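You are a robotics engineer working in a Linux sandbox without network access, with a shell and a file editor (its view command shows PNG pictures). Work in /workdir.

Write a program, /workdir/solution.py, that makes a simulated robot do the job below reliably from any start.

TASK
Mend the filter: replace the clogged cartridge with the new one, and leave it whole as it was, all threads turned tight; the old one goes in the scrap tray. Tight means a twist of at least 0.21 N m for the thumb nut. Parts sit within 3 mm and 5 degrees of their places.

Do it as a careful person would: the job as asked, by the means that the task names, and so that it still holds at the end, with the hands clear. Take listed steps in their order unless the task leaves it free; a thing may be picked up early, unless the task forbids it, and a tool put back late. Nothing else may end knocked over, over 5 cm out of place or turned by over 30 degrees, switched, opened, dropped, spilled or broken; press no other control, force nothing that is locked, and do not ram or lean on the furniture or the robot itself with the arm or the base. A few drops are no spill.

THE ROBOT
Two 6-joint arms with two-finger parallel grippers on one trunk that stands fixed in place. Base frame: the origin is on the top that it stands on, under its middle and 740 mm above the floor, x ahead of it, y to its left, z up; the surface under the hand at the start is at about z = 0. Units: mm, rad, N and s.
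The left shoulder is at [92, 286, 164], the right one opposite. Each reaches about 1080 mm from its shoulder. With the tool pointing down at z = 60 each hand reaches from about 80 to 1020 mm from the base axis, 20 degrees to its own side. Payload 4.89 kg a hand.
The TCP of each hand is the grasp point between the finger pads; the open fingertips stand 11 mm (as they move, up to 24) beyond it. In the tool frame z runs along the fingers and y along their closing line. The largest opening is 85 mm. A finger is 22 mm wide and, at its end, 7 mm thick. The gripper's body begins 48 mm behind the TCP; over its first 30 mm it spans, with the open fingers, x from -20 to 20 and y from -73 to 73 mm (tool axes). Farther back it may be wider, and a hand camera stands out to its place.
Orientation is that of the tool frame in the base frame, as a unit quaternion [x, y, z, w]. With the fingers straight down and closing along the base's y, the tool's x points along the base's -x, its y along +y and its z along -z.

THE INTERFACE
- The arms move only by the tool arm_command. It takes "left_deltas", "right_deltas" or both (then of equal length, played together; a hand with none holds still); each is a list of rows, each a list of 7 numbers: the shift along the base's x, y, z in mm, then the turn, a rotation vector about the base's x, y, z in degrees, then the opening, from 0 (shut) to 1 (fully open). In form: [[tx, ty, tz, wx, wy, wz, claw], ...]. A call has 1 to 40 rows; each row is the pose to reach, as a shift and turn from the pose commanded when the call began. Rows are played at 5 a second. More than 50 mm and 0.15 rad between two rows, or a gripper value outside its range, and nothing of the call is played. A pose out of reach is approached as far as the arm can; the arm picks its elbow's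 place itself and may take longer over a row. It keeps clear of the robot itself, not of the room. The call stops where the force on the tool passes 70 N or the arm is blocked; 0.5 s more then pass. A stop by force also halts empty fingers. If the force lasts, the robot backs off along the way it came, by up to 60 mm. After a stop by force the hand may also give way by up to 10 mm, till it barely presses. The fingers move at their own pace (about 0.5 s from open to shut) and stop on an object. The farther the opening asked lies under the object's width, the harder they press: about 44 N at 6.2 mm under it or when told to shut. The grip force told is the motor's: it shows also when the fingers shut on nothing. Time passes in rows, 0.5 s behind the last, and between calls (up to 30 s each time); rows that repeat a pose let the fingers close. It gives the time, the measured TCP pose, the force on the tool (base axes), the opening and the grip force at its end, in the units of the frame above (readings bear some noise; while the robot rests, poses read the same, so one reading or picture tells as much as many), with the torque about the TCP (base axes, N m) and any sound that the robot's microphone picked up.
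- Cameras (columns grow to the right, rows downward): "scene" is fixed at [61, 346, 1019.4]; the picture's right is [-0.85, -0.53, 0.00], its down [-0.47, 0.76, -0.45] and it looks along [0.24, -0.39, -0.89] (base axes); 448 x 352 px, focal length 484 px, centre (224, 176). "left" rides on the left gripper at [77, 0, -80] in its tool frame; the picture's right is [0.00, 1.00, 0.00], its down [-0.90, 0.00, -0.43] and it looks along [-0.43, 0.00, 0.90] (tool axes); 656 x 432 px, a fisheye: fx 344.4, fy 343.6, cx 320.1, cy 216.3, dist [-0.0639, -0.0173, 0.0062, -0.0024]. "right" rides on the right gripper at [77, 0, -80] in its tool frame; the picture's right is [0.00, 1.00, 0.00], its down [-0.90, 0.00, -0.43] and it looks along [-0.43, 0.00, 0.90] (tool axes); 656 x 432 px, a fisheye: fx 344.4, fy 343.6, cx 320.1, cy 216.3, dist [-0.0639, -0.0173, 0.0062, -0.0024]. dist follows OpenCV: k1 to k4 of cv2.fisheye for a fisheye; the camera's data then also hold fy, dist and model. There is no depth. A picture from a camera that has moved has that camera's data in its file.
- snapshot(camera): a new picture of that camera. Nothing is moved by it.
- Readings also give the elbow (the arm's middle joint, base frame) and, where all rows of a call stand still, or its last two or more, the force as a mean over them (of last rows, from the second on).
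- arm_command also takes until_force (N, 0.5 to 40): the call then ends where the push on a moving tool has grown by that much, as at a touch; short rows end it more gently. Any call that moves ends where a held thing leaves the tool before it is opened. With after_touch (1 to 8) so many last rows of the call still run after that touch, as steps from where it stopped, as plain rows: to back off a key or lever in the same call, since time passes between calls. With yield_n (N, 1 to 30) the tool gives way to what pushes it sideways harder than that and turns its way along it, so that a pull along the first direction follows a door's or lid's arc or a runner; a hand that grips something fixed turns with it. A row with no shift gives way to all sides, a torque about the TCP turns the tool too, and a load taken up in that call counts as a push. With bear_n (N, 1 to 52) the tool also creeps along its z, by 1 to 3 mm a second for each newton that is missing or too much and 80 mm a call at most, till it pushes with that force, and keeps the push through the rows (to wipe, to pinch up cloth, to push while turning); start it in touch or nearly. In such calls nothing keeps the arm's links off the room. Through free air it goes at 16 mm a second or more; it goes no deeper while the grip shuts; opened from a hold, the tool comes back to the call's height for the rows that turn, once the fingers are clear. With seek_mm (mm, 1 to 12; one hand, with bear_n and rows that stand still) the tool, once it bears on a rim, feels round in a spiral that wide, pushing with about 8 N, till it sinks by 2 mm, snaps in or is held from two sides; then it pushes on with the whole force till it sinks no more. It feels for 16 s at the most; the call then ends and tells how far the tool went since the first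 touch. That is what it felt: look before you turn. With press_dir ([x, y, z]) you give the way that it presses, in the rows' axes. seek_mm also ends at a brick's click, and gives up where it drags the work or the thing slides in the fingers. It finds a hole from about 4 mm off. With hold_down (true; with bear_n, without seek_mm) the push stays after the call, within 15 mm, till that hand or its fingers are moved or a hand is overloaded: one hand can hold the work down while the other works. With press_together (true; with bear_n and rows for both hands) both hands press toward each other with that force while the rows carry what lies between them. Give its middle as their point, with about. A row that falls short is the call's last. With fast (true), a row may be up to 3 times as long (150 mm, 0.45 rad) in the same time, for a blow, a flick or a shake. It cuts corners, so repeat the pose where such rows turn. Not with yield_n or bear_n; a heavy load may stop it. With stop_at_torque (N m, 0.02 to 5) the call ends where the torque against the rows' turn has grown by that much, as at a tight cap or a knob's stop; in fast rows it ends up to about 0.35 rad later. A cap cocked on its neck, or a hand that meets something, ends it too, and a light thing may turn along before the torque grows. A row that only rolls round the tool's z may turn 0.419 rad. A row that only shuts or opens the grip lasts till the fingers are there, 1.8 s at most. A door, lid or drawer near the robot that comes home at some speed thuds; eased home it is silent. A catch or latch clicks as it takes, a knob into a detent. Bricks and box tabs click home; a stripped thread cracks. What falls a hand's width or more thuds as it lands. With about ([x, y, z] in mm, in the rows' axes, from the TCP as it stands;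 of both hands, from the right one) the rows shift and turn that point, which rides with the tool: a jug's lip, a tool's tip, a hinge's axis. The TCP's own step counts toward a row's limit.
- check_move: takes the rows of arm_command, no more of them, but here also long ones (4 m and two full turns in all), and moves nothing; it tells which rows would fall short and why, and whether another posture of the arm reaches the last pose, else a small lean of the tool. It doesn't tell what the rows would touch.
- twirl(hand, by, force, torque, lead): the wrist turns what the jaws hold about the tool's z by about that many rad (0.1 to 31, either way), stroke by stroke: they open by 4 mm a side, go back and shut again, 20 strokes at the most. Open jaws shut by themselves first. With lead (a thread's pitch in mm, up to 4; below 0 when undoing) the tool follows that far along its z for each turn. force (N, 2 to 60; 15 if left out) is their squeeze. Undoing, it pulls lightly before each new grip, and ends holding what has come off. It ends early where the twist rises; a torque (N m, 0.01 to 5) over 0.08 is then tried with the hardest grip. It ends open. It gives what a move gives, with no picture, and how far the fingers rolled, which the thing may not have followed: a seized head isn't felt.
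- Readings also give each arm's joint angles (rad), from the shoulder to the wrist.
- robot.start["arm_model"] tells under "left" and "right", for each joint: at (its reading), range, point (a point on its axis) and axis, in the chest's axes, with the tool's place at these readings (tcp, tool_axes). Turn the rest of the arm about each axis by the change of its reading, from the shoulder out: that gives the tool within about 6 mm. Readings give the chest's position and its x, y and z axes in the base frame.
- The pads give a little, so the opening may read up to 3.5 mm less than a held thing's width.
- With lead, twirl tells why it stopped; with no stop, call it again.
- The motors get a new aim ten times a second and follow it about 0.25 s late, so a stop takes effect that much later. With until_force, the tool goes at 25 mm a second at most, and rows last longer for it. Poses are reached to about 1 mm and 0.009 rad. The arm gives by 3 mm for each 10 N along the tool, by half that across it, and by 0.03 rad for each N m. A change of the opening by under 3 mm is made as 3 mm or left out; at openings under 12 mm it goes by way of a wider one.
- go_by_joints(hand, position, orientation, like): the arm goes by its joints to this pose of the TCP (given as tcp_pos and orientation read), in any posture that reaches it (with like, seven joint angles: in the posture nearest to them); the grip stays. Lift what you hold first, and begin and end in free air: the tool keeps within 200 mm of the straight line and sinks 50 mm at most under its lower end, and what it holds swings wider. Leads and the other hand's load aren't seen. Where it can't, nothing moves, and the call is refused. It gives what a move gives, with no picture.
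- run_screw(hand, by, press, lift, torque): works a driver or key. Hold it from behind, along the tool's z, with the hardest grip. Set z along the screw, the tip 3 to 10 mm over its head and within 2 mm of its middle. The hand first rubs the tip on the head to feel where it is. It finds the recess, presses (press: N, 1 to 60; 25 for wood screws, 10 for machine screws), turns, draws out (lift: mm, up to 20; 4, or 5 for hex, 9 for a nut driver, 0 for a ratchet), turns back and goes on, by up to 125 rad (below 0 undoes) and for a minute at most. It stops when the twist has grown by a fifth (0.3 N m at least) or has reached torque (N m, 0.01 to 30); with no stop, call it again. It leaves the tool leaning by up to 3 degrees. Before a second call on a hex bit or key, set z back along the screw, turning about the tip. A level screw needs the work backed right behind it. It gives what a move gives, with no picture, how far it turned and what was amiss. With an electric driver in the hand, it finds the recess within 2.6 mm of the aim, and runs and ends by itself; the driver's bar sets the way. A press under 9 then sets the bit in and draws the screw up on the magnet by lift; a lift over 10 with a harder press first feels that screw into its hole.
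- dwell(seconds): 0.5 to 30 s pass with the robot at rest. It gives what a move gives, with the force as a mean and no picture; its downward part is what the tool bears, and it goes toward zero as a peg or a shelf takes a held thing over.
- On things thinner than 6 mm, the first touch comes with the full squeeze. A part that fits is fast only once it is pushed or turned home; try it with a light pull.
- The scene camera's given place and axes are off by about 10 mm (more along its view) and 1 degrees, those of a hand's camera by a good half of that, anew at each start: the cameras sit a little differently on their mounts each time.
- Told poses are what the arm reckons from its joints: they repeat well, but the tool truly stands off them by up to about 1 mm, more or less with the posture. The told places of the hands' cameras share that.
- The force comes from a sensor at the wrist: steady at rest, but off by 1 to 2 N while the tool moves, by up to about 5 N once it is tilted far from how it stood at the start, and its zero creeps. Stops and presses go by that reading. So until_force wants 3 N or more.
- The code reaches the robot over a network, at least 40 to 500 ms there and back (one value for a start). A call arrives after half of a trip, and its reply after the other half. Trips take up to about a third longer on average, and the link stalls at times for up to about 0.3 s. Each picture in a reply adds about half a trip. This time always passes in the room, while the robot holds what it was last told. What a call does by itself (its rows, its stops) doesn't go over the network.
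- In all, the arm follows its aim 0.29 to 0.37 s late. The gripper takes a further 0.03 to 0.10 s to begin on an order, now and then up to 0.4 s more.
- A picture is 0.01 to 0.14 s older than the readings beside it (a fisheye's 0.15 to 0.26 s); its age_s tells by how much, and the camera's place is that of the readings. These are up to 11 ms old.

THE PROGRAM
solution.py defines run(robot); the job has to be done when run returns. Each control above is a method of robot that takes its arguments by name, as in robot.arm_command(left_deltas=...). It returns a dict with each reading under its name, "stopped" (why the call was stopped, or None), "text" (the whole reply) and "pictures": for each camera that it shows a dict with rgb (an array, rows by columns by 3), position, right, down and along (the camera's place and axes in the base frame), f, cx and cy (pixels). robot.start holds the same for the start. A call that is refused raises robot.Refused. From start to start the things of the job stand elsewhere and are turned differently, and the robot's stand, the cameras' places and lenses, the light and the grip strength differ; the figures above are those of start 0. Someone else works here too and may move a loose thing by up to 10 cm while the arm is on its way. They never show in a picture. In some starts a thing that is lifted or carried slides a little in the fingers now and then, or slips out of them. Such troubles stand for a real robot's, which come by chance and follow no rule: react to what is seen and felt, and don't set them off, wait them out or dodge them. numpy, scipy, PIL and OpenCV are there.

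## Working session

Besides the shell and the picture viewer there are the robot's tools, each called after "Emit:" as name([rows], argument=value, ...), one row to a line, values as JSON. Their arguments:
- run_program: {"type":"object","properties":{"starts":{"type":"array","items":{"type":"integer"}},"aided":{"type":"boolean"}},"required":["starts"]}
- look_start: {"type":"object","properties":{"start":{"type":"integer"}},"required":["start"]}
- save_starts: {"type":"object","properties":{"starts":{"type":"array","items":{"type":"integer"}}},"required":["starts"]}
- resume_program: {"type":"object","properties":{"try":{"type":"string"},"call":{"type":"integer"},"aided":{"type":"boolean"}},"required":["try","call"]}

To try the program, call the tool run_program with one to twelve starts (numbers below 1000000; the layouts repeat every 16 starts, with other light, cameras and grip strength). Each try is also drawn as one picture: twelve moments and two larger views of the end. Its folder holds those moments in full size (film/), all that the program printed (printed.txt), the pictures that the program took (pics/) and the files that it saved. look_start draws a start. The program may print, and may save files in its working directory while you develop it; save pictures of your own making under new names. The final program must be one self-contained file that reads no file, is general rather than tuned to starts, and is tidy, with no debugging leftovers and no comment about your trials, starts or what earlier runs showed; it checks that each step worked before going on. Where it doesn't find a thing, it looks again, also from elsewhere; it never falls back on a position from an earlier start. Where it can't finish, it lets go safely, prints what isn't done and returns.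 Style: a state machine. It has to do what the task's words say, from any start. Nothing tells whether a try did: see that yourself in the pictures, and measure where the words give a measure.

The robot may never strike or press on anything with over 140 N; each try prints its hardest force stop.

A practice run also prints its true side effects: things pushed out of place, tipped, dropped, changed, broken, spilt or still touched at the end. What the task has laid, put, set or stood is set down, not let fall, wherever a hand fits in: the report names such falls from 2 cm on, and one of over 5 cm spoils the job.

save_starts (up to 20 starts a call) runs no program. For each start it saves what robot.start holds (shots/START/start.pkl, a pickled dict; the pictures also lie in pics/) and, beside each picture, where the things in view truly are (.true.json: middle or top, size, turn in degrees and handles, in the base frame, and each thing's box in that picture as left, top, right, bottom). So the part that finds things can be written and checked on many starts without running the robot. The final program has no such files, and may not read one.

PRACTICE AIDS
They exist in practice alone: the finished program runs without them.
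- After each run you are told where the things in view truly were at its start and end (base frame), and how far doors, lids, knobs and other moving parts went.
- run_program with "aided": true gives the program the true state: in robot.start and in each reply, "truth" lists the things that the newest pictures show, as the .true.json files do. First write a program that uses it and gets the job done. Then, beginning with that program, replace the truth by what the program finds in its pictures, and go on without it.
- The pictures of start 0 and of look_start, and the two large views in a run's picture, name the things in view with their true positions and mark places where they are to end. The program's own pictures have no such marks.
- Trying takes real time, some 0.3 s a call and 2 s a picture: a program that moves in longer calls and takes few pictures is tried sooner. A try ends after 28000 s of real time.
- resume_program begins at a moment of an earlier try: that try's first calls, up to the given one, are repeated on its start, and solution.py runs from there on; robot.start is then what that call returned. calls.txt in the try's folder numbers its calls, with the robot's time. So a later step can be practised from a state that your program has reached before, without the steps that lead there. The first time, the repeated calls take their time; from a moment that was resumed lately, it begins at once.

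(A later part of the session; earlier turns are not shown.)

```bash
cd /workdir; cat src/g_job.py
```

```text
# ---------------------------------------------------------------------------- the job

class Goal(Enum):
    TABLE = "set aside"
    TRAY = "put in the scrap tray"
    SEAT = "fitted"
    TIGHT = "turned tight"


class State(Enum):
    SURVEY = auto()
    GAUGE = auto()
    TAKE_STOCK = auto()
    LOCATE = auto()
    SEARCH = auto()
    DRAG = auto()
    MAKE_ROOM = auto()
    GRIP = auto()
    UNSCREW = auto()
    CARRY = auto()
    PUT_DOWN = auto()
    SCREW = auto()
    TIGHTEN = auto()
    NEXT_STEP = auto()
    INSPECT = auto()
    RECOVER = auto()
    GIVE_UP = auto()
    DONE = auto()


LOOKOUTS = [np.array([x, y, 380.0]) for x, y in ((380, 300), (270, 160), (230, -40), (370, -130))]
STOWED = Pose(np.array([420.0, -480.0, 420.0]))
HOVER = 70.0                # the height over a grasp from which a thing is measured
THREAD = 6.5                # a nut's travel on its stud
STROKE_LEAD = 2 * Hand.ROLL / 360       # the thread's pitch is 1 mm
NUT_LOOSE = 37.0            # the opening that clears a nut between strokes
TIGHT = 0.35                # N m; 0.21 is asked, the rest covers the sensor's noise
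MOST_TROUBLES, MOST_STATES = 6, 120      # in one step


class Job:
    """The state machine. Each state is the method of its name, and returns the next state."""

    def __init__(self, robot):
        self.refused = robot.Refused
        self.hand, self.idle_hand = Hand(robot, "left"), Hand(robot, "right")
        self.snapshot = lambda: robot.snapshot(camera="left")["pictures"]["left"]
        self.camera = Camera(robot.start["pictures"]["left"], self.hand.tcp, self.hand.axes)
        self.table = Table()
        self.filter, self.frame, self.nozzles, self.views = None, np.zeros((0, 3)), None, []

        nuts = [Thing(f"{name} thumb nut", NUT, np.array([0, side * STUD_Y, 185]))
                for name, side in (("left", 1), ("right", -1))]
        shell = [Thing("yoke", YOKE, 173 * UP), Thing("bell", BELL, 24 * UP),
                 Thing("screen", SCREEN, 24 * UP), Thing("end cap", CAP, 104 * UP)]
        self.old, self.new = Thing("clogged cartridge", CLOGGED, 24 * UP), Thing("new cartridge", NEW, 24 * UP)
        self.tray = Thing("scrap tray", TRAY)
        self.parts = [*nuts, *shell, self.old]
        self.things = [*self.parts, self.new, self.tray]
        self.steps = [(thing, Goal.TABLE) for thing in nuts + shell]
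        self.steps += [(self.old, Goal.TRAY), (self.new, Goal.SEAT)]
        self.steps += [(thing, Goal.SEAT) for thing in reversed(nuts + shell)]
        self.steps += [(nuts[k], Goal.TIGHT) for k in (1, 0, 1)] + [(self.old, Goal.TRAY)]

        self.started = False        # all things have been found
        self.holding = False        # the step's thing hangs in the fingers
        self.regrip = False         # it has to be set aside and taken anew
        self.landing = None         # place and turn of the descent to come
        self.lookouts = None        # what is left of the current search
        self.troubles, self.states = [], 0

    def run(self):
        state = State.SURVEY
        while state is not State.DONE:
            self.states += 1
            try:
                state = getattr(self, state.name.lower())()
            except (Trouble, self.refused) as trouble:
                self.troubles.append(str(trouble))
                state = State.RECOVER
            if state is not State.DONE and (len(self.troubles) > MOST_TROUBLES or self.states > MOST_STATES):
                state = State.GIVE_UP

    # ---- helpers

    @property
    def thing(self):
        return self.steps[0][0]

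    @property
    def goal(self):
        return self.steps[0][1]

    def others(self, thing):
        return [other for other in self.things if other is not thing and other.place is not None]

    def obstacles(self):
        return np.vstack([self.frame, *(other.cloud() for other in self.others(self.thing))])

    def planner(self):
        return Planner(self.hand, self.table, self.obstacles(), self.load())

    def parking(self, thing):
        spare = any(other.upright is SCREEN and other.place[2] > 10 for other in self.others(self.thing))
        return self.planner().parking(thing, spare)

    def right(self, thing):
        """Where the fallen thing in the fingers can be stood up; from then on it counts as turned that way."""
        for righted in thing.rightings():
            landing = self.parking(righted)
            if landing:
                thing.tip, thing.hold, self.regrip = righted.tip, righted.hold, True
                return landing
        return None

    def load(self):
        return self.thing.cloud_in_hand()[::7] if self.holding else np.zeros((0, 3))

    def lift_clear(self, towards=None):
        """Rise to the height at which the hand can cross to a pose, and tell the rest of the way."""
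        top, *rest = self.planner().route(towards or self.hand.aim)
        if top.place[2] > self.hand.aim.place[2] + 1:
            self.hand.rise(top.place[2])
        return rest

    def cross(self, pose):
        """Go over everything to above a pose."""
        self.hand.move(*(p.but(gap=0 if self.holding else pose.gap) for p in self.lift_clear(pose)), rest=1)
        self.check_grip()

    def go(self, pose):
        """Bring the empty hand to a pose, from above."""
        hand = self.hand
        if apart(pose.place, hand.aim.place) > 6 or abs(pose.yaw - hand.aim.yaw) + abs(pose.pitch - hand.aim.pitch) > 5:
            self.cross(pose)
        elif pose.place[2] > hand.aim.place[2] + 1:
            hand.rise(pose.place[2])
        level = pose.at(hand.aim.place[2])
        if apart(level.place, hand.aim.place) + abs(level.yaw - hand.aim.yaw) + abs(level.gap - hand.aim.gap) > 0.1:
            hand.move(level, rest=1)
        if pose.place[2] < hand.aim.place[2] - 1 and hand.feel_down(pose.place[2]):
            raise Trouble(f"the hand met something on its way to the {self.thing.name}")

    def check_grip(self):
        if self.holding and not self.hand.grips(self.thing.hold):
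            raise Trouble(f"the {self.thing.name} has left the fingers")

    def look(self):
        return View(self.camera, self.snapshot(), self.hand.tcp, float(self.hand.read("opening")))

    def look_from(self, pose):
        self.cross(pose)
        return self.past_load(self.look())

    def past_load(self, view):
        if self.holding:
            view.paint(view.open, view.tcp + self.load() @ view.axes.T, 0.0, rim=6)
        return view

    def spot(self, thing, views):
        """Note where the pictures agree on showing a thing."""
        if self.started and thing is not self.tray:
            seen = [s for view in views for s in self.strays(thing, view)]
        else:
            seen = [s for view in views for s in sightings(view, thing.kind, around(view.tcp * [1, 1, 0], 330))]

        def votes(one):
            credit = 1.0 if self.table.ground[self.table.index(one.place)] < 170 else 0.3
            near = [s for s in seen if s.kind is one.kind and apart(s.place, one.place) < 12] if len(views) > 1 else []
            return credit * sum(s.quality * s.tinted * max(s.evidence, 1) for s in (one, *near))

        if seen:
            thing.note(max(seen, key=votes))
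        return bool(seen)

    def strays(self, thing, view):
        """Sightings of a part in the filter, or standing or fallen where nothing else is known to be."""
        upright, table = thing.upright, self.table
        places = around(view.tcp * [1, 1, 0], 330)
        taken = (table.stamp(self.obstacles()) > 10) | (table.ground > 170) | table.beyond
        places = places[~taken[table.index(places)]]
        seen = sightings(view, upright, around(thing.seat, 70 if upright is NUT else 30))
        for kind, cloud in [(NUT, self.nozzles), *((other.kind, other.cloud()) for other in self.others(thing))]:
            if kind.resembles(upright) and kind is not TRAY:
                view.paint(view.open, cloud, 0.0, rim=2)
        seen += sightings(view, upright, places)
        if upright.resembles(TRAY):         # the tray and the filter's foot can pass for a fallen grey part
            for cloud in (self.tray.cloud(), self.frame[self.frame[:, 2] < 10]):
                view.paint(view.open, cloud, 0.0, rim=1)
        return seen + [s for tip in upright.rests for s in sightings(view, tipped(upright, tip), places)]

    def hunt(self, thing):
        """Look for a thing from one place after another: round the hand first, then over the whole table."""
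        hand = self.hand
        if self.lookouts is None:
            here = hand.aim.at(320).place
            poses = [(here, turn) for turn in (0, 120, -120)] + [(p, 0) for p in here + circle(130, 0, 4)]
            poses += [(p, turn) for turn in (0, -100) for p in LOOKOUTS]
            self.lookouts = (Pose(place, hand.swing(place) + turn) for place, turn in poses)
        for pose in self.lookouts:
            if self.planner().in_reach(pose) and self.spot_from(pose, thing) and self.confirms(thing):
                return
        raise Trouble(f"the {thing.name} is nowhere to be seen")

    def confirms(self, thing):
        """Whether a fallen thing shows at the same place from straight above, where both its ends are in sight."""
        for _ in range(3):
            above = self.hand.unwound(Pose(thing.place, self.hand.aim.yaw).at(300))
            if not (thing.tip and self.planner().in_reach(above)):
                return True
            if not self.spot_from(above, thing):
                return False
            if apart(thing.place, above.place) < 12:
                return True
        return False

    def spot_from(self, pose, thing):
        view = self.look_from(pose)
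        self.table.carve(view)
        return self.spot(thing, [view])

    def on_stud(self, thing):
        return thing.kind is NUT and apart(thing.place, thing.seat) < 3 and thing.place[2] > thing.seat[2] - 4

    def in_tray(self, place, rim):
        x, y, z = (place - self.tray.place) @ spin(z=self.tray.turn)
        return abs(x) < 63 - rim and abs(y) < 53 - rim and z < 8

    def arrived(self, view, seen):
        """Whether the step's thing is seen to stand where the step wants it."""
        thing, place = self.thing, seen.place
        if lean(seen.axes) > 5 or thing.in_the_way or (thing.fell and self.goal is not Goal.TABLE):
            return False
        if self.goal is Goal.TRAY:
            view.paint(view.open, thing.cloud(), 0.0, rim=3)
            return self.in_tray(place, 24) and view.bare(place + circle(34, 0, 40)) < 0.5
        if thing.tip:
            return False
        if self.goal is Goal.TABLE:
            return place[2] < 3 and not self.in_tray(place, 0)
        square = thing.kind.round or abs(wrap(thing.turn - heading(self.filter.axes), 180)) < 4
        return square and apart(place, thing.seat) < 3 and abs(place[2] - thing.seat[2]) < 3

    def gauge_hold(self, view):
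        """Measure how the held thing has slid or tipped in the fingers; false if it can't be made out."""
        thing, hold, axes = self.thing, self.thing.hold, self.hand.aim.axes
        level = spin(z=self.hand.aim.yaw)
        own = level @ spin(z=-hold.angle)
        slack = np.array([0.5, 3, 5, 2, 0, 0.5] if hold.angle % 180 else [3, 0.5, 5, 0, 2, 0])
        foot, reaches = view.tcp + axes @ hold.offset, (14, 10, 8, 6, 4, 3, 2, 2)
        seen = fit([view], thing.kind, foot, own, slack, reaches=reaches)
        ahead, _, up = seen.axes[:, 2] @ level
        tip = np.degrees(np.arctan2(ahead, up))
        if abs(tip) < 3.5:
            seen, tip = fit([view], thing.kind, foot, own, slack * [1, 1, 1, 0, 0, 0], reaches=reaches), 0.0
        if seen.quality < 0.28:
            return False
        slid = (seen.place - foot) @ axes
        slid[abs(slid) < (2.5, np.inf, 1.2)] = 0        # no more than the measure's own error
        thing.hold = replace(hold, pitch=self.hand.aim.pitch + tip, offset=hold.offset + slid)
        return True

    def foot(self):
        return self.hand.tcp + self.hand.aim.axes @ self.thing.hold.offset

    def let_go(self):
        if self.hand.read("opening") > 3:       # fingers shut on nothing stay shut, lest they catch on something
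            self.hand.set_gap(self.thing.hold.gap if self.thing.hold else 85)
        self.holding = self.regrip = False

    def wind_back(self, z, yaw):
        """Let go of the nut on its stud, and roll the wrist to where the next stroke begins."""
        hand = self.hand
        loose = Pose(self.thing.seat, hand.aim.yaw, gap=NUT_LOOSE).at(z)
        hand.move(hand.aim.but(gap=NUT_LOOSE), loose, loose.but(yaw=yaw), turn=hand.QUICK_ROLL, rest=2)

    def pinch(self):
        self.hand.set_gap(0)
        if not self.hand.grips(self.thing.hold):
            raise Trouble(f"the {self.thing.name} isn't between the fingers")

    # ---- states

    def survey(self):
        """Stow the other arm, look over the table and find the filter."""
        self.idle_hand.move(STOWED)
        yaw = (0, -50, 50)[len(self.troubles) % 3]
        self.views = [self.look_from(Pose(place, yaw)) for place in LOOKOUTS]
        seen = [spot_filter(view, view.tcp * [1, 1, 0], 330) for view in self.views]
        self.filter = max(filter(None, seen), key=lambda s: s.quality, default=None)
        if not self.filter:
            raise Trouble("the filter is nowhere to be seen")
        return State.GAUGE

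    def gauge(self):
        """Look at the filter from four sides: that gives its pose and the error of the camera's mount."""
        hand, near = self.hand, []
        over = Pose(self.filter.place).at(270)
        self.cross(over)
        hand.move(over)
        middle = hand.swing(over.place) + (0, -25, 25)[len(self.troubles) % 3]
        for turn in (-135, -45, 45, 135):
            hand.move(over.but(yaw=middle + turn), turn=hand.QUICK_ROLL, rest=1)
            near.append(self.look())
        far = [view for view in self.views if view.shows(self.filter.place + 185 * UP)]
        whole = gauge_filter(far, near, self.filter)
        if not whole:
            self.camera.mount = np.zeros(6)
            raise Trouble("the filter can't be made out from close by")
        self.filter, self.camera.mount = whole, whole.mount
        sides = [whole.place + (NOZZLES * [side, 1, 1]) @ whole.axes.T for side in (-1, 1)]
        self.nozzles = min(sides, key=lambda points: sum(view.bare(points) for view in near))
        self.frame = np.vstack([whole.place + FRAME.cloud @ whole.axes.T, self.nozzles])
        for thing in (*self.parts, self.new):
            thing.seat = whole.place + whole.axes @ thing.seat
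        for thing in self.parts:
            thing.move_to(thing.seat, thing.turn if thing.kind.round else heading(whole.axes))
        self.views += near
        for view in self.views:
            self.table.carve(view)
        self.table.find_edges()
        self.table.explain(self.frame)
        return State.TAKE_STOCK

    def take_stock(self):
        """Find the new cartridge and the tray before anything is taken apart."""
        for thing in (self.new, self.tray):
            self.lookouts = None
            if not self.spot(thing, self.views):
                self.hunt(thing)
            self.table.explain(thing.cloud())
        self.table.fence(self.idle_hand.base, 235)
        self.started, self.lookouts, self.troubles = True, None, []
        return State.LOCATE

    def locate(self):
        """Measure the step's thing from just above, and choose what to do with it."""
        thing = self.thing
        grasp = self.planner().grasp(thing)
        if not grasp:
            return State.DRAG if thing.tip else State.MAKE_ROOM
        thing.hold, thing.turn = grasp
        before = thing.place, thing.turn
        self.go(self.hand.unwound(thing.grasp_pose()).raised(HOVER))
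        view = self.look()
        seen = measure(view, thing.kind, thing.place, thing.turn)
        if not seen:
            thing.barred += (self.hand.aim,)
            return State.SEARCH
        thing.note(seen)
        if apart(thing.place, before[0]) > 6 or abs(thing.turn - before[1]) > 5:
            return State.LOCATE
        self.lookouts = None
        if self.goal in (Goal.SEAT, Goal.TIGHT) and self.on_stud(thing):
            down = thing.place[2] < thing.seat[2] + 2.5
            return State.TIGHTEN if down and self.goal is Goal.TIGHT else State.SCREW
        return State.NEXT_STEP if self.arrived(view, seen) else State.GRIP

    def search(self):
        self.hunt(self.thing)
        return State.LOCATE

    def drag(self):
        """The thing has fallen where it can't be held: press on it and pull it into the open."""
        hand, drag = self.hand, self.planner().drag(self.thing)
        if not drag:
            return State.MAKE_ROOM
        start, end = drag
        self.go(start.raised(12))
        if not hand.feel_down(start.place[2] - 10):
            raise Trouble(f"the {self.thing.name} isn't under the fingers")
        hand.bear(hand.aim.way_to(end.at(hand.aim.place[2]), 8, 1), bear_n=10, press_dir=[0, 0, -1])
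        self.lookouts = None
        return State.SEARCH

    def make_room(self):
        """No hold is to be had: first set aside what stands next to the thing, else look at it afresh."""
        thing = self.thing
        if self.goal is Goal.TRAY and self.in_tray(thing.place, 20):
            return State.NEXT_STEP
        loose = [other for other in self.others(thing) if other.place[2] < 10 and other is not self.tray
                 and not other.in_the_way and apart(other.cloud(), thing.place).min() < 80]
        thing.barred = ()
        if not loose:
            return State.SEARCH
        nearest = min(loose, key=lambda other: apart(other.cloud(), thing.place).min())
        nearest.in_the_way = True
        self.steps.insert(0, (nearest, Goal.TABLE))
        return State.LOCATE

    def grip(self):
        """Come down round the thing, see that it is still there, and shut the fingers."""
        thing, hand = self.thing, self.hand
        if self.on_stud(thing):
            thing.place = thing.seat * [1, 1, 0] + thing.place[2] * UP
        self.go(hand.unwound(thing.grasp_pose()))
        seen = fit([self.look()], thing.kind, thing.place, spin(z=thing.turn), (4, 4, 0, 0, 0, 0))
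        if seen.quality < (0.2 if thing.tip or thing.fell else 0.28) or apart(seen.place, thing.place) > 3.5:
            thing.barred += (hand.aim,)
            return State.LOCATE
        if self.on_stud(thing):
            return State.UNSCREW
        self.pinch()
        self.holding = True
        return State.CARRY

    def unscrew(self):
        """Turn the nut up its stud, stroke by stroke, till a light pull finds it free."""
        nut, hand = self.thing, self.hand
        middle, z = hand.swing(nut.seat), hand.aim.place[2]
        for _ in range(10):
            self.wind_back(z, middle - hand.ROLL)
            unloaded = hand.read("contact_force")[2]
            self.pinch()
            z = min(z + STROKE_LEAD, nut.seat[2] + THREAD + NUT.grip + 0.5)
            turned = hand.aim.at(z + 0.5).but(yaw=middle + hand.ROLL)
            hand.move(turned, turned.at(z + 2.5), turn=hand.QUICK_ROLL, rest=2)
            if hand.read("contact_force")[2] - unloaded > -2.7:
                self.holding = True
                self.check_grip()
                return State.CARRY
        raise Trouble(f"the {nut.name} doesn't come off")

    def carry(self):
        """Take the held thing to above its goal, and see that both are as expected."""
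        thing, goal, planner = self.thing, self.goal, self.planner()
        self.landing = landing = None
        self.lift_clear()
        self.check_grip()
        if thing.tip and not self.regrip:
            goal, landing = Goal.TABLE, self.right(thing)
        elif goal is Goal.TRAY and not self.regrip:
            landing = planner.landing(thing, self.tray.place + 4 * UP, thing.turn)
        elif goal is not Goal.TABLE and not self.regrip:
            start = thing.seat + (THREAD * UP if thing.kind is NUT else 0)
            landing = planner.landing(thing, start, thing.turn if thing.kind.round else heading(self.filter.axes))
        if not landing:
            goal, landing = Goal.TABLE, self.parking(thing)
        if not landing:
            raise Trouble(f"there is no room to put the {thing.name}")
        self.landing = place, turn = landing
        self.cross(self.hand.unwound(thing.hold.pose(place, turn)))
        view = self.look()
        if not self.gauge_hold(view) and goal is not Goal.TABLE:
            self.regrip = True
            return State.CARRY
        self.past_load(view)
        if goal is Goal.TABLE:
            if abs(thing.hold.pitch) < 45 and view.bare(thing.footprint(place, turn)) < 0.8:
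                self.table.block(thing.footprint(place, turn))
                return State.CARRY
        elif goal is Goal.TRAY:
            seen = fit([view], TRAY, self.tray.place, spin(z=self.tray.turn), (6, 6, 0, 0, 0, 3))
            if seen.quality < 0.2 or seen.tinted < 0.4:
                self.hunt(self.tray)
                return State.CARRY
            self.tray.note(seen)
            self.landing = self.tray.place + 4 * UP, turn
        return State.PUT_DOWN

    def put_down(self):
        """Lower the thing till it touches, and let go only if it has come all the way down."""
        thing, hand, (place, turn) = self.thing, self.hand, self.landing
        pose = hand.unwound(thing.hold.pose(place, turn)).but(gap=0)
        hand.move(pose.at(hand.aim.place[2]))
        fitting = place[2] > 10
        for last_try in (False, True):
            touched = hand.feel_down(pose.place[2] - (8 if fitting else 20))
            self.check_grip()
            gauged = self.gauge_hold(self.look())
            short = self.foot()[2] - place[2]
            if fitting and thing.kind is NUT and short < -4:
                thing.tip = 180.0                       # only upside down does it slide over the thread
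                break
            if touched and (short < (3 if fitting else 6) or not (gauged or fitting)):
                thing.move_to(place, turn)
                thing.tip, thing.fell = thing.settled_tip, False
                self.let_go()
                return State.LOCATE
            if last_try or not (fitting and touched):
                break
            hand.bear([hand.aim] * 3, bear_n=8, seek_mm=4)      # feel round for the hole
        if fitting:
            self.regrip = True
        else:
            self.table.block(thing.footprint(place, turn))
        return State.CARRY

    def screw(self):
        """Run the nut down its stud till the twist rises."""
        nut, hand = self.thing, self.hand
        middle, lowest = hand.swing(nut.seat), nut.seat[2] + NUT.grip
        z = max(nut.place[2] + NUT.grip, lowest)
        self.go(Pose(nut.seat, hand.aim.yaw, gap=NUT.gap).at(z))
        for _ in range(12):
            self.wind_back(z, middle + hand.ROLL)
            self.pinch()
            z = max(z - STROKE_LEAD, lowest)
            if hand.move(hand.aim.at(max(z - 1, lowest)).but(yaw=middle - hand.ROLL), turn=10, stop_at_torque=0.12):
                break
        else:
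            return State.UNSCREW
        if z > lowest + 2.5:
            return State.UNSCREW
        self.let_go()
        nut.place = nut.seat
        return State.LOCATE if self.goal is Goal.TIGHT else State.NEXT_STEP

    def tighten(self):
        """Turn the nut on in small steps till the wrist reads the twist."""
        nut, hand = self.thing, self.hand
        z = nut.seat[2] + NUT.grip
        self.go(Pose(nut.seat, hand.aim.yaw, gap=NUT.gap).at(z))
        self.wind_back(z, hand.swing(nut.seat) + 90)
        unloaded = np.mean(list(hand.twists([hand.aim] * 4)))
        self.pinch()
        latest = deque([0.0] * 3, maxlen=3)
        for twist in hand.twists(hand.aim.way_to(hand.aim.but(yaw=hand.aim.yaw - 150), 1, 3)):
            latest.append(twist - unloaded)
            if np.mean(latest) > TIGHT:
                break
        self.let_go()
        return State.NEXT_STEP if np.mean(latest) > TIGHT else State.SCREW

    def next_step(self):
        self.lift_clear()
        if len(self.steps) == 1:
            return State.INSPECT
        self.steps.pop(0)
        self.troubles, self.states = [], 0
        return State.LOCATE

    def inspect(self):
        """See the filter whole, and leave the hand well above it."""
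        over = Pose(self.filter.place).at(300)
        whole = fit([self.look_from(over)], FILTER, self.filter.place, self.filter.axes, (3, 3, 0, 0, 0, 3))
        self.hand.rise(400)
        good = whole.likely and apart(whole.place, self.filter.place) < 3
        print("The filter is mended." if good else "All steps are done, but the filter doesn't look whole.")
        return State.DONE

    def recover(self):
        """After a trouble: carry on with what is still held, else let go, draw back and look again."""
        self.lookouts = None
        if self.holding and self.hand.grips(self.thing.hold):
            if self.landing and self.landing[0][2] < 1:     # try another spot on the table
                self.table.block(self.thing.footprint(*self.landing))
            return State.CARRY
        lost = self.holding
        self.thing.fell |= lost
        self.thing.barred += (self.hand.aim,) * (not lost)
        self.let_go()
        self.lift_clear()
        if not self.started:
            return State.TAKE_STOCK if len(self.frame) else State.SURVEY
        return State.SEARCH if lost or self.thing.tip else State.LOCATE

    def give_up(self):
        """Set down what is held, draw back, and tell what is left."""
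        set_down = (self.cross_to_free_spot, lambda: self.hand.feel_down(fingertip(0))) if self.holding else ()
        for wind_up in (*set_down, self.let_go, self.lift_clear):
            try:
                wind_up()
            except (Trouble, self.refused) as trouble:
                print(f"While drawing back: {trouble}.")
        stuck = f"no headway with the {self.thing.name}"
        print(f"Stopped: {stuck if self.states > MOST_STATES else self.troubles[-1]}.")
        for left in dict.fromkeys(f"Not done: the {thing.name} isn't {goal.value}." for thing, goal in self.steps):
            print(left)
        return State.DONE

    def cross_to_free_spot(self):
        landing = self.parking(self.thing)
        if landing:
            self.cross(self.hand.unwound(self.thing.hold.pose(*landing)))


def run(robot):
    Job(robot).run()
```

```bash
cd /workdir; cat src/a_geometry.py src/b_things.py src/c_vision.py
```

```text
"""Mend the water filter: strip it, scrap the clogged cartridge, and rebuild it round the new one.

The left hand does the work and looks through its own camera. Lengths are in mm, angles in
degrees, and the place of a thing is the middle of its foot in the base frame.
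"""
from collections import deque
from copy import copy
from dataclasses import dataclass, field, replace
from enum import Enum, auto
from functools import cache
from itertools import product

import cv2
import numpy as np
from scipy.spatial.transform import Rotation

UP = np.array([0.0, 0.0, 1.0])


# ---------------------------------------------------------------------------- geometry

def unit(v):
    return v / np.maximum(np.linalg.norm(v, axis=-1, keepdims=True), 1e-9)


def spin(x=0.0, y=0.0, z=0.0):
    return Rotation.from_rotvec([x, y, z], degrees=True).as_matrix()


def heading(axes):
    """The turn about the vertical, read off the y axis."""
    return float(np.degrees(np.arctan2(-axes[0, 1], axes[1, 1])))


def lean(axes):
    return float(np.degrees(np.arccos(min(axes[2, 2], 1.0))))


def wrap(angle, period=360.0):
    return (angle + period / 2) % period - period / 2


def apart(a, b):
    """Level distance."""
    return np.linalg.norm(np.asarray(a)[..., :2] - np.asarray(b)[..., :2], axis=-1)


def lattice(*spans, step):
    """Points that fill a rectangle or a box, its faces included."""
    ticks = [np.linspace(a, b, int(np.ceil(abs(b - a) / step)) + 1) for a, b in spans]
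    return np.stack(np.meshgrid(*ticks, indexing="ij"), -1).reshape(-1, len(spans))


def circle(radius, z, count, y=0.0):
    a = np.linspace(0, 2 * np.pi, count, endpoint=False)
    return np.column_stack([radius * np.cos(a), y + radius * np.sin(a), np.full(count, float(z))])


def disc(radius, z):
    points = lattice((-radius, radius), (-radius, radius), (z, z), step=12)
    return np.vstack([points[apart(points, UP) < radius], circle(radius, z, int(radius))])


class Shape:
    """A solid in its own frame.

    drums: (y, radius, bottom, top); boxes: (half x, half y, bottom, top);
    rings: (y, radius, z), the rims of holes and chamfers; wall: the thickness of boxes that are open on top.
    """

    def __init__(self, drums=(), boxes=(), rings=(), wall=np.inf):
        self.drums, self.boxes, self.rings = drums, boxes, rings
        pieces = []
        for a, b, low, high in boxes:
            box = lattice((-a, a), (-b, b), (low, high), step=4)
            pieces.append(box[(abs(box[:, :2]) > (a - wall, b - wall)).any(1) | (box[:, 2] == low)])
        for y, radius, low, high in drums:
            pieces += [circle(r, z, int(1.6 * r) + 1, y) for r in np.arange(radius, 0, -4)
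                       for z in np.linspace(low, high, 2 if r < radius else int((high - low) / 4) + 2)]
        self.cloud = np.vstack(pieces)
        self.origin, self.axes = np.zeros(3), np.eye(3)

    def tipped(self, tip, waist):
        """The solid tipped about y, resting on z = 0 with its axis' point at the waist over the origin."""
        shape = copy(self)
        shape.axes = spin(y=tip)
        shape.origin = -np.array([waist * shape.axes[0, 2], 0, (self.cloud @ shape.axes[2]).min()])
        shape.cloud = shape.origin + self.cloud @ shape.axes.T
        return shape

    def holds(self, points):
        x, y, z = np.moveaxis(points, -1, 0)
        inside = np.zeros(x.shape, bool)
        for c, radius, low, high in self.drums:
            inside |= (np.hypot(x, y - c) < radius - 0.1) & (z > low + 0.1) & (z < high - 0.1)
        for a, b, low, high in self.boxes:
            inside |= (abs(x) < a - 0.1) & (abs(y) < b - 0.1) & (z > low + 0.1) & (z < high - 0.1)
        return inside

    def edges(self, eye, step=2.0):
        """Points on the edges and outlines that show from eye, with their directions."""
        rings, lines, eye = list(self.rings), [], (eye - self.origin) @ self.axes
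        for y, radius, low, high in self.drums:
            rings += [(y, radius, low), (y, radius, high)]
            away = np.hypot(eye[0], eye[1] - y)
            if away > radius:
                for side in (-1, 1):
                    a = np.arctan2(eye[1] - y, eye[0]) + side * np.arccos(radius / away)
                    at = radius * np.cos(a), y + radius * np.sin(a)
                    lines.append(((*at, low), (*at, high), 2 * step))
        for a, b, low, high in self.boxes:
            for z in (low, high):
                corners = [(a, b, z), (-a, b, z), (-a, -b, z), (a, -b, z)]
                lines += [(corners[k - 1], corners[k], step) for k in range(4)]
        points, directions = [], []
        for y, radius, z in rings:
            points.append(circle(radius, z, max(16, int(2 * np.pi * radius / step)), y))
            directions.append(unit(np.cross(UP, points[-1] - [0, y, z])))
        for start, end, spacing in lines:
            run = np.subtract(end, start)
            count = max(1, int(np.linalg.norm(run) / spacing))
            points.append(start + np.outer((np.arange(count) + 0.5) / count, run))
            directions.append(np.tile(unit(run), (count, 1)))
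        points, directions = np.vstack(points), np.vstack(directions)
        rays = points[:, None] + unit(eye - points)[:, None] * np.geomspace(0.5, 220, 48)[:, None]
        shown = ~self.holds(rays).any(1)
        return self.origin + points[shown] @ self.axes.T, directions[shown] @ self.axes.T


# ---------------------------------------------------------------------------- the things

def fingertip(opening):
    """How far the fingertips stand beyond the TCP."""
    return float(np.interp(opening, [20, 28, 40, 52, 70, 85], [24.4, 24.0, 22.9, 20.9, 16.5, 11.4]))


@dataclass(frozen=True, eq=False)
class Kind:
    """What a thing looks like and how it is held."""
    shape: Shape
    tint: tuple             # log red/green and log blue/green against the table's wood
    spread: tuple           # how far the tint may stray
    spots: np.ndarray       # points that show the tint from above
    period: float = 0.0     # the turn after which it looks the same; 0 if it is round
    width: float = 0.0      # between the pads
    grip: float = 0.0       # the TCP's height over the foot
    gap: float = 0.0        # the opening to come down with
    rests: tuple = ()       # how far it may be tipped after a fall
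    waist: tuple = ()       # the height and the width at which it is taken then
    settles: float = 0.0    # the tip from which it settles on its foot by itself
    flank: dict = field(default_factory=dict)       # what looks different from the side
    tip: float = 0.0

    @property
    def round(self):
        return not self.period

    @property
    def pads(self):
        """How far the part of the pads that grips lies beyond the TCP."""
        return fingertip(self.width) - 12

    def resembles(self, other):
        return np.linalg.norm(np.subtract(self.tint, other.tint) / np.add(self.spread, other.spread)) < 1.5


@cache
def tipped(kind, tip):
    """A kind of thing as it lies after a fall; its top points along x."""
    if not tip:
        return kind
    kind = replace(kind, **kind.flank)
    height, width = kind.waist
    shape = kind.shape.tipped(tip, height)
    cloud = shape.cloud[(abs(shape.cloud[:, 1]) < 0.3 * width) & (shape.cloud[:, 2] > 0.7 * shape.cloud[:, 2].max())]
    spots = 0.8 * cloud[::len(cloud) // 16] + 0.2 * cloud.mean(0)
    period = 0 if tip == 180 else 180 if np.isclose(2 * height, kind.shape.cloud[:, 2].max()) else 360
    grip = (shape.origin + height * shape.axes[:, 2])[2] + fingertip(width) - 12
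    return Kind(shape, kind.tint, kind.spread, spots, period, width, grip, gap=min(width + 22, 85), tip=tip)


STUD_Y = 62.0
STUD_TOP = 199.0
YOKE_SPOTS = lattice((-7, 7), (-42, 42), (12, 12), step=14)
GREY = (-0.175, 0.34), (0.07, 0.10)
NUT_BORE = [(0, 2.8, 13), (0, 3.2, 0)]
CARTRIDGE = Shape(drums=[(0, 26, 0, 80)], rings=[(0, 6.9, 80), (0, 6.9, 0)])

NUT = Kind(Shape(drums=[(0, 13.1, 0, 13)], rings=NUT_BORE), (0.04, -0.40), (0.08, 0.13),
           circle(8, 13, 10), width=27.5, grip=25.5, gap=46, rests=(90,), waist=(6.5, 27.5), settles=45,
           flank=dict(shape=Shape(drums=[(0, 13.7, 0, 13)], rings=NUT_BORE), tint=(0.04, -0.35), spread=(0.10, 0.15)))
YOKE = Kind(Shape(boxes=[(12, 76, 0, 12)], rings=[(STUD_Y, 3.5, 12), (-STUD_Y, 3.5, 12)]), (0.08, -0.70), (0.10, 0.24),
            YOKE_SPOTS, period=180, width=24, grip=25, gap=46)
BELL = Kind(Shape(drums=[(0, 38.8, 1, 126.5), (0, 15.6, 128, 147.7)]), (-0.45, 0.73), (0.20, 0.20),
            circle(28, 128, 12), width=32, grip=154, gap=56, rests=(90,), waist=(108, 77))
SCREEN = Kind(Shape(drums=[(0, 30.9, 0, 105), (0, 8.4, 107, 122)]), *GREY,
              circle(22, 107, 12), width=18, grip=134, gap=44, rests=(90,), waist=(76, 61))
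CAP = Kind(Shape(drums=[(0, 24, 1, 5.2), (0, 10.7, 5.2, 20.1)]), (0.82, 0.24), (0.25, 0.15),
           circle(17, 5, 12), width=22, grip=32, gap=46, rests=(132, 180), waist=(3, 47), settles=60)
NEW = Kind(CARTRIDGE, *GREY, circle(17, 80, 12), width=51, grip=78, gap=74, rests=(90,), waist=(40, 51))
CLOGGED = replace(NEW, tint=(0.14, -0.10), spread=(0.06, 0.09), flank=dict(tint=(0.25, -0.05), spread=(0.15, 0.2)))
TRAY = Kind(Shape(boxes=[(63, 53, 3, 30)], wall=6),
            *GREY, lattice((-45, 45), (-36, 36), (15, 15), step=24), period=180)
FILTER = Kind(Shape(drums=[(STUD_Y, 13.5, 185, 197.1), (-STUD_Y, 13.5, 185, 197.1), (0, 39, 28, 149.8)],
                    boxes=[(12, 75.8, 173, 185), (54.8, 79.6, 0, 5)],
                    rings=[(STUD_Y, 2.95, 197.1), (-STUD_Y, 2.95, 197.1)]),
              YOKE.tint, YOKE.spread, YOKE_SPOTS + 173 * UP, period=180)
FRAME = Shape(drums=[(STUD_Y, 7, 0, STUD_TOP), (-STUD_Y, 7, 0, STUD_TOP), (0, 6, 0, 113), (0, 46, 0, 32)],
              boxes=[(55, 80, 0, 6)])
NOZZLES = lattice((46, 85), (-40, 40), (0, 24), step=4)     # on one side of the frame or the other


# ---------------------------------------------------------------------------- seeing

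def sample(image, pixels):
    flat = pixels.reshape(-1, 2).astype(np.float32)
    table = np.resize(flat, (len(flat) // 4096 + 1, 4096, 2) if len(flat) > 4096 else (1, max(len(flat), 1), 2))
    values = cv2.remap(image, table, None, cv2.INTER_LINEAR, borderMode=cv2.BORDER_CONSTANT)
    return values.reshape(-1, *image.shape[2:])[:len(flat)].reshape(*pixels.shape[:-1], *image.shape[2:])


def told_axes(picture):
    return Rotation.from_matrix(np.column_stack([picture[k] for k in ("right", "down", "along")])).as_matrix()


class Camera:
    """What is learnt about the hand camera: the error of its mount and the wood's tint in its light."""

    def __init__(self, picture, tcp, axes):
        self.to_tcp = (tcp - picture["position"]) @ told_axes(picture)
        self.to_tool = told_axes(picture).T @ axes
        self.mount = np.zeros(6)
        self.woods = []


class View:
    """One fisheye picture, with the hand's pose when it was taken."""

    def __init__(self, camera, picture, tcp, opening):
        self.camera, self.picture, self.told = camera, picture, told_axes(picture)
        self.tcp, self.axes = tcp, self.told @ camera.to_tool
        rgb = picture["rgb"].astype(np.float32) / 255
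        self.lab = cv2.GaussianBlur(cv2.cvtColor(rgb, cv2.COLOR_RGB2Lab), (0, 0), 0.8)
        self.open = np.zeros(rgb.shape[:2], np.float32)
        cv2.circle(self.open, (int(picture["cx"]), int(picture["cy"])), 322, 1.0, -1)
        self.open[:3] = self.open[-3:] = 0
        half, tip = opening / 2, fingertip(opening)
        finger = [(half, tip + 1), (half + 10, tip + 1), (half + 16, tip - 42), (half, tip - 42)]
        linkage = [(half - 2, tip - 40), (half + 24, tip - 36), (73, -66), (60, -90), (5, -90)]
        for side in (-1, 1):
            for outline, depth in ((finger, 12), (linkage, 20)):
                corners = [(x, side * y, z) for y, z in outline for x in (-depth, depth)]
                self.paint(self.open, self.tcp + np.array(corners) @ self.axes.T, 0.0)

        light = np.log(cv2.GaussianBlur(rgb, (0, 0), 1.2) + 0.02)
        tint = light[..., [0, 2]] - light[..., [1]]
        self.lit = light.mean(-1) > -2.4
        warm = (self.open > 0) & self.lit & (tint[..., 0] > tint[..., 1] + 0.25)
        if warm.any():
            camera.woods.append(np.median(tint[warm], axis=0))
        self.tint = tint - np.median(camera.woods or [np.zeros(2)], axis=0).astype(np.float32)

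    def eye(self, mount=None):
        mount = self.camera.mount if mount is None else mount
        return self.tcp + self.told @ (mount[:3] - self.camera.to_tcp)

    def project(self, points, mount=None):
        mount, lens = self.camera.mount if mount is None else mount, self.picture
        q = (points - self.eye(mount)) @ (self.told @ spin(*mount[3:]))
        r = np.maximum(np.hypot(q[..., 0], q[..., 1]), 1e-6)
        angle = np.minimum(np.arctan2(r, q[..., 2]), 1.4)
        scale = angle * np.polyval([*lens["dist"][::-1], 1.0], angle ** 2) / r
        return np.stack([lens["cx"] + lens["f"] * q[..., 0] * scale,
                         lens["cy"] + lens["fy"] * q[..., 1] * scale], -1)

    def paint(self, image, points, value, rim=0):
        """Fill the outline of a convex set of points."""
        hull = cv2.convexHull(np.round(self.project(points)).astype(np.int32))
        cv2.fillConvexPoly(image, hull, value)
        if rim:
            cv2.polylines(image, [hull], True, value, 2 * rim)

    def likeness(self, tint, spread):
        stray = (((self.tint - np.float32(tint)) / np.float32(spread)) ** 2).sum(-1)
        return np.exp(-0.5 * stray) * self.lit * self.open

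    def shows(self, point):
        return sample(self.open, self.project(point[None]))[0] > 0.99

    def wood(self):
        return cv2.medianBlur((self.likeness((0, 0), (0.05, 0.09)) > 0.25).astype(np.uint8), 7)

    def bare(self, points):
        """The share of the points in sight that show bare wood."""
        pixels = self.project(points)
        shown = sample(self.open, pixels) > 0.99
        return (sample(self.wood(), pixels)[shown].sum() + 1) / (shown.sum() + 1)

    def tinted(self, kind, spots):
        """How well the spots (last but one axis) show the kind's tint, from 0 to 1."""
        pixels = self.project(spots)
        shown = np.maximum(sample(self.open, pixels).sum(-1), 0.6 * spots.shape[-2])
        return sample(self.likeness(kind.tint, kind.spread), pixels).sum(-1) / shown

    def stands_out(self, kind, place, axes):
        """Whether the kind's tint ends at the thing's outline."""
        halo = np.zeros_like(self.open)
        points = place + kind.shape.cloud @ axes.T
        self.paint(halo, points, 1.0, rim=12)
        self.paint(halo, points, 0.0, rim=4)
        return (halo * self.likeness(kind.tint, kind.spread)).sum() < 0.45 * (halo * self.open).sum()

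    def outlined(self, points, directions):
        """How well the picture's edges run along the given ones (last but one axis), up to 1."""
        gx, gy = (cv2.Sobel(self.lab, cv2.CV_32F, *order, scale=0.125) for order in ((1, 0), (0, 1)))
        xx, yy, xy = (cv2.GaussianBlur((a * b).sum(-1), (0, 0), 1.5) for a, b in ((gx, gx), (gy, gy), (gx, gy)))
        grain = np.dstack([yy - xx, -2 * xy]) * (self.open / (xx + yy + 2.0))[..., None]
        pixels = self.project(points)
        tx, ty = np.moveaxis(unit(self.project(points + directions) - pixels), -1, 0)
        return (sample(grain, pixels) * np.stack([tx * tx - ty * ty, 2 * tx * ty], -1)).sum(-1).mean(-1)

    def match(self, points, directions, reach):
        """The best edge within reach pixels of each point: its place, normal and weight, and if it could show."""
        pixels = self.project(points)
        along = unit(self.project(points + 0.5 * directions) - pixels)
        normal = along[:, ::-1] * [1, -1]
        steps = np.arange(-reach - 1.5, reach + 1.6, 0.5)
        across = pixels[:, None] + steps[:, None] * normal[:, None]
        profile = sum(sample(self.lab, across + k * along[:, None]) for k in (-1.5, 0, 1.5)) / 3
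        slope = np.linalg.norm(profile[:, 2:] - profile[:, :-2], axis=2)
        slope *= sample(self.open, across[:, 1:-1]) > 0.99
        before, middle, after, steps = slope[:, :-2], slope[:, 1:-1], slope[:, 2:], steps[2:-2]
        peak = (middle > before) & (middle >= after) & (before > 0) & (after > 0)
        merit = peak * middle / (middle + 4) * np.exp(-0.5 * (steps / reach) ** 2)
        best = np.arange(len(merit)), merit.argmax(1)
        a, b, c = before[best], middle[best], after[best]
        offset = steps[best[1]] + 0.25 * np.clip((a - c) / np.minimum(a - 2 * b + c, -1e-6), -1, 1)
        shown = sample(self.open, pixels) > 0.99
        return pixels + offset[:, None] * normal, normal, shown * peak[best] * b * b / (b * b + 6), shown


@dataclass
class Sighting:
    kind: Kind
    place: np.ndarray
    axes: np.ndarray
    quality: float          # the share of the outline that is met by an edge
    evidence: float         # the points of the outline that are met, against those that aren't
    tinted: float
    mount: np.ndarray

    @property
    def sure(self):
        return self.quality > 0.36 and self.tinted > 0.5

    @property
    def likely(self):
        """Where a thing is expected, a close outline makes up for a tint that glare or shade has changed."""
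        return self.sure or (self.quality > 0.52 and self.tinted > 0.15)


def fit(views, kind, place, axes, slack, mount_slack=(0,) * 6, reaches=(8, 6, 4, 3, 2, 2)):
    """Fit a thing's edges to the pictures.

    slack: how far it may shift along and turn about its own axes; mount_slack: the same for the camera.
    """
    sigma = np.array([*slack, *mount_slack], float)
    free = np.flatnonzero(sigma)
    prior = 4 / sigma[free] ** 2
    change = np.zeros(12)

    def pose(c):
        return place + axes @ c[:3], axes @ spin(*c[3:6]), views[0].camera.mount + c[6:]

    def misses(c):
        p, r, mount = pose(c)
        return np.concatenate([((view.project(p + points @ r.T, mount) - pixels) * normal).sum(1)
                               for view, points, pixels, normal, *_ in matches])

    camera, told = views[0].camera, views[0].camera.mount
    for reach in reaches:
        p, r, camera.mount = pose(change)
        matches = []
        for view in views:
            points, directions = kind.shape.edges((view.eye() - p) @ r)
            matches.append((view, points, *view.match(p + points @ r.T, directions @ r.T, reach), directions))
        camera.mount = told
        weight, shown, directions = (np.concatenate([m[k] for m in matches]) for k in (4, 5, 6))
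        miss = misses(change)
        slopes = np.column_stack([(misses(change + 0.05 * np.eye(12)[k]) - miss) / 0.05 for k in free])
        step = np.zeros(len(free))
        for _ in range(4):
            trust = weight / (1 + (3 * (miss + slopes @ step) / reach) ** 2) ** 2
            step = -np.linalg.solve(slopes.T @ (trust[:, None] * slopes) + np.diag(prior),
                                    slopes.T @ (trust * miss) + prior * change[free])
        change[free] += step
    p, r, mount = pose(change)
    ways = np.column_stack([directions[:, 0] ** 2, 1 - directions[:, 0] ** 2])
    met = weight * np.exp(-0.5 * misses(change) ** 2)
    quality = np.sqrt((met @ ways / np.maximum(shown @ ways, 0.4 * ways.sum(0))).prod())
    tinted = max(view.tinted(kind, p + kind.spots @ r.T) for view in views)
    return Sighting(kind, p, r, quality, (met - 0.3 * shown).sum(), tinted, mount)


def measure(view, kind, place, turn):
    """A thing's pose from close by; level and at the given height, unless the picture says otherwise."""
    roll = 0 if kind.round else 3
    flat = fit([view], kind, place, spin(z=turn), (6, 6, 0, 0, 0, roll))
    free = fit([view], kind, flat.place, flat.axes, (3, 3, 4, 0 if kind.tip else 3, 3, roll), reaches=(4, 3, 2, 2))
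    seen = flat if abs(free.place[2] - place[2]) < 2 and lean(free.axes) < 4 else free
    return seen if seen.likely else None


def around(centre, radius):
    """Places to try within radius of centre, at its height."""
    return centre + lattice((-radius, radius), (-radius, radius), (0, 0), step=2.5)


def guesses(view, kind, places, count=8):
    """The likeliest level poses of a thing at one of the places, best first."""
    core = kind.spots if kind.round else circle(5, kind.spots[:, 2].max(), 4)
    places = places[view.tinted(kind, places[:, None] + core[::1 + len(core) // 6]) > 0.3]
    points, directions = kind.shape.edges(1e4 * UP, step=4.0)
    top = points[:, 2] > (0 if kind.tip else kind.spots[0, 2] - 8)
    points, directions = (edge[top][::1 + top.sum() // 90] for edge in (points, directions))
    turns = np.array([spin(z=a) for a in np.linspace(0, kind.period, 1 if kind.round else 45, endpoint=False)])
    spots = np.einsum("tij,sj->tsi", turns, kind.spots)
    tinted = np.array([view.tinted(kind, places[:, None] + s) for s in spots])
    t, k = np.unravel_index(np.argsort(-tinted, axis=None)[:40000], tinted.shape)
    score = tinted[t, k] * view.outlined(places[k, None] + np.einsum("nij,sj->nsi", turns[t], points),
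                                         np.einsum("nij,sj->nsi", turns[t], directions))
    found = []
    while len(found) < count and score.size and score.max() > 0.05:
        best = score.argmax()
        found.append((places[k[best]], turns[t[best]]))
        score[apart(places[k], places[k[best]]) < 15] = 0
    return found


def sightings(view, kind, places):
    """Sure sightings of a thing at or near one of the places."""
    slack = (10, 10, 0, 0, 0, 0 if kind.round else 5)
    poses = guesses(view, kind, places)
    if kind.period == 360:      # its body may lie there the other way round
        middle = kind.shape.origin + kind.shape.axes[:, 2] * np.mean(kind.shape.drums[0][2:])
        poses += [(place + 2 * middle[0] * axes[:, 0], axes @ spin(z=180)) for place, axes in poses]
    seen = [fit([view], kind, *pose, slack, reaches=(5, 3, 2, 2)) for pose in poses]
    return [s for s in seen if s.sure and (s.quality > 0.6 or view.stands_out(kind, s.place, s.axes))]


def spot_filter(view, centre, radius):
    """Where the whole filter seems to stand in one picture; its height takes up the mount's error."""
    slack, reaches = (15, 15, 15, 1, 1, 5), (12, 10, 8, 6, 4, 3, 2)
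    seen = [fit([view], FILTER, place + shift * axes[:, 1], axes, slack, reaches=reaches)
            for place, axes in guesses(view, FILTER, around(centre, radius), count=2) for shift in (-7, 0, 7)]
    return max((s for s in seen if s.likely and s.quality > 0.5), key=lambda s: s.quality, default=None)


def gauge_filter(far, near, rough):
    """The filter's pose and the camera's mount, from pictures taken from all four sides."""
    seen = [spot_filter(view, rough.place * [1, 1, 0], 45) for view in near]
    if not all(seen):
        return None
    yokes = np.array([s.place + s.axes @ (185 * UP) for s in seen])
    centre = yokes.mean(0) * [1, 1, 0]
    errors = [(yoke - centre - 185 * UP) @ view.told for yoke, view in zip(yokes, near)]
    near[0].camera.mount = near[0].camera.mount - np.append(np.mean(errors, axis=0), [0, 0, 0])
    whole = fit(far + near, FILTER, centre, spin(z=wrap(heading(seen[0].axes), 180)), (3, 3, 0, 0, 0, 3),
                (4, 4, 4, 1, 1, 1), reaches=(8, 6, 4, 3, 3, 2, 2))
    return whole if whole.quality > 0.55 else None
```

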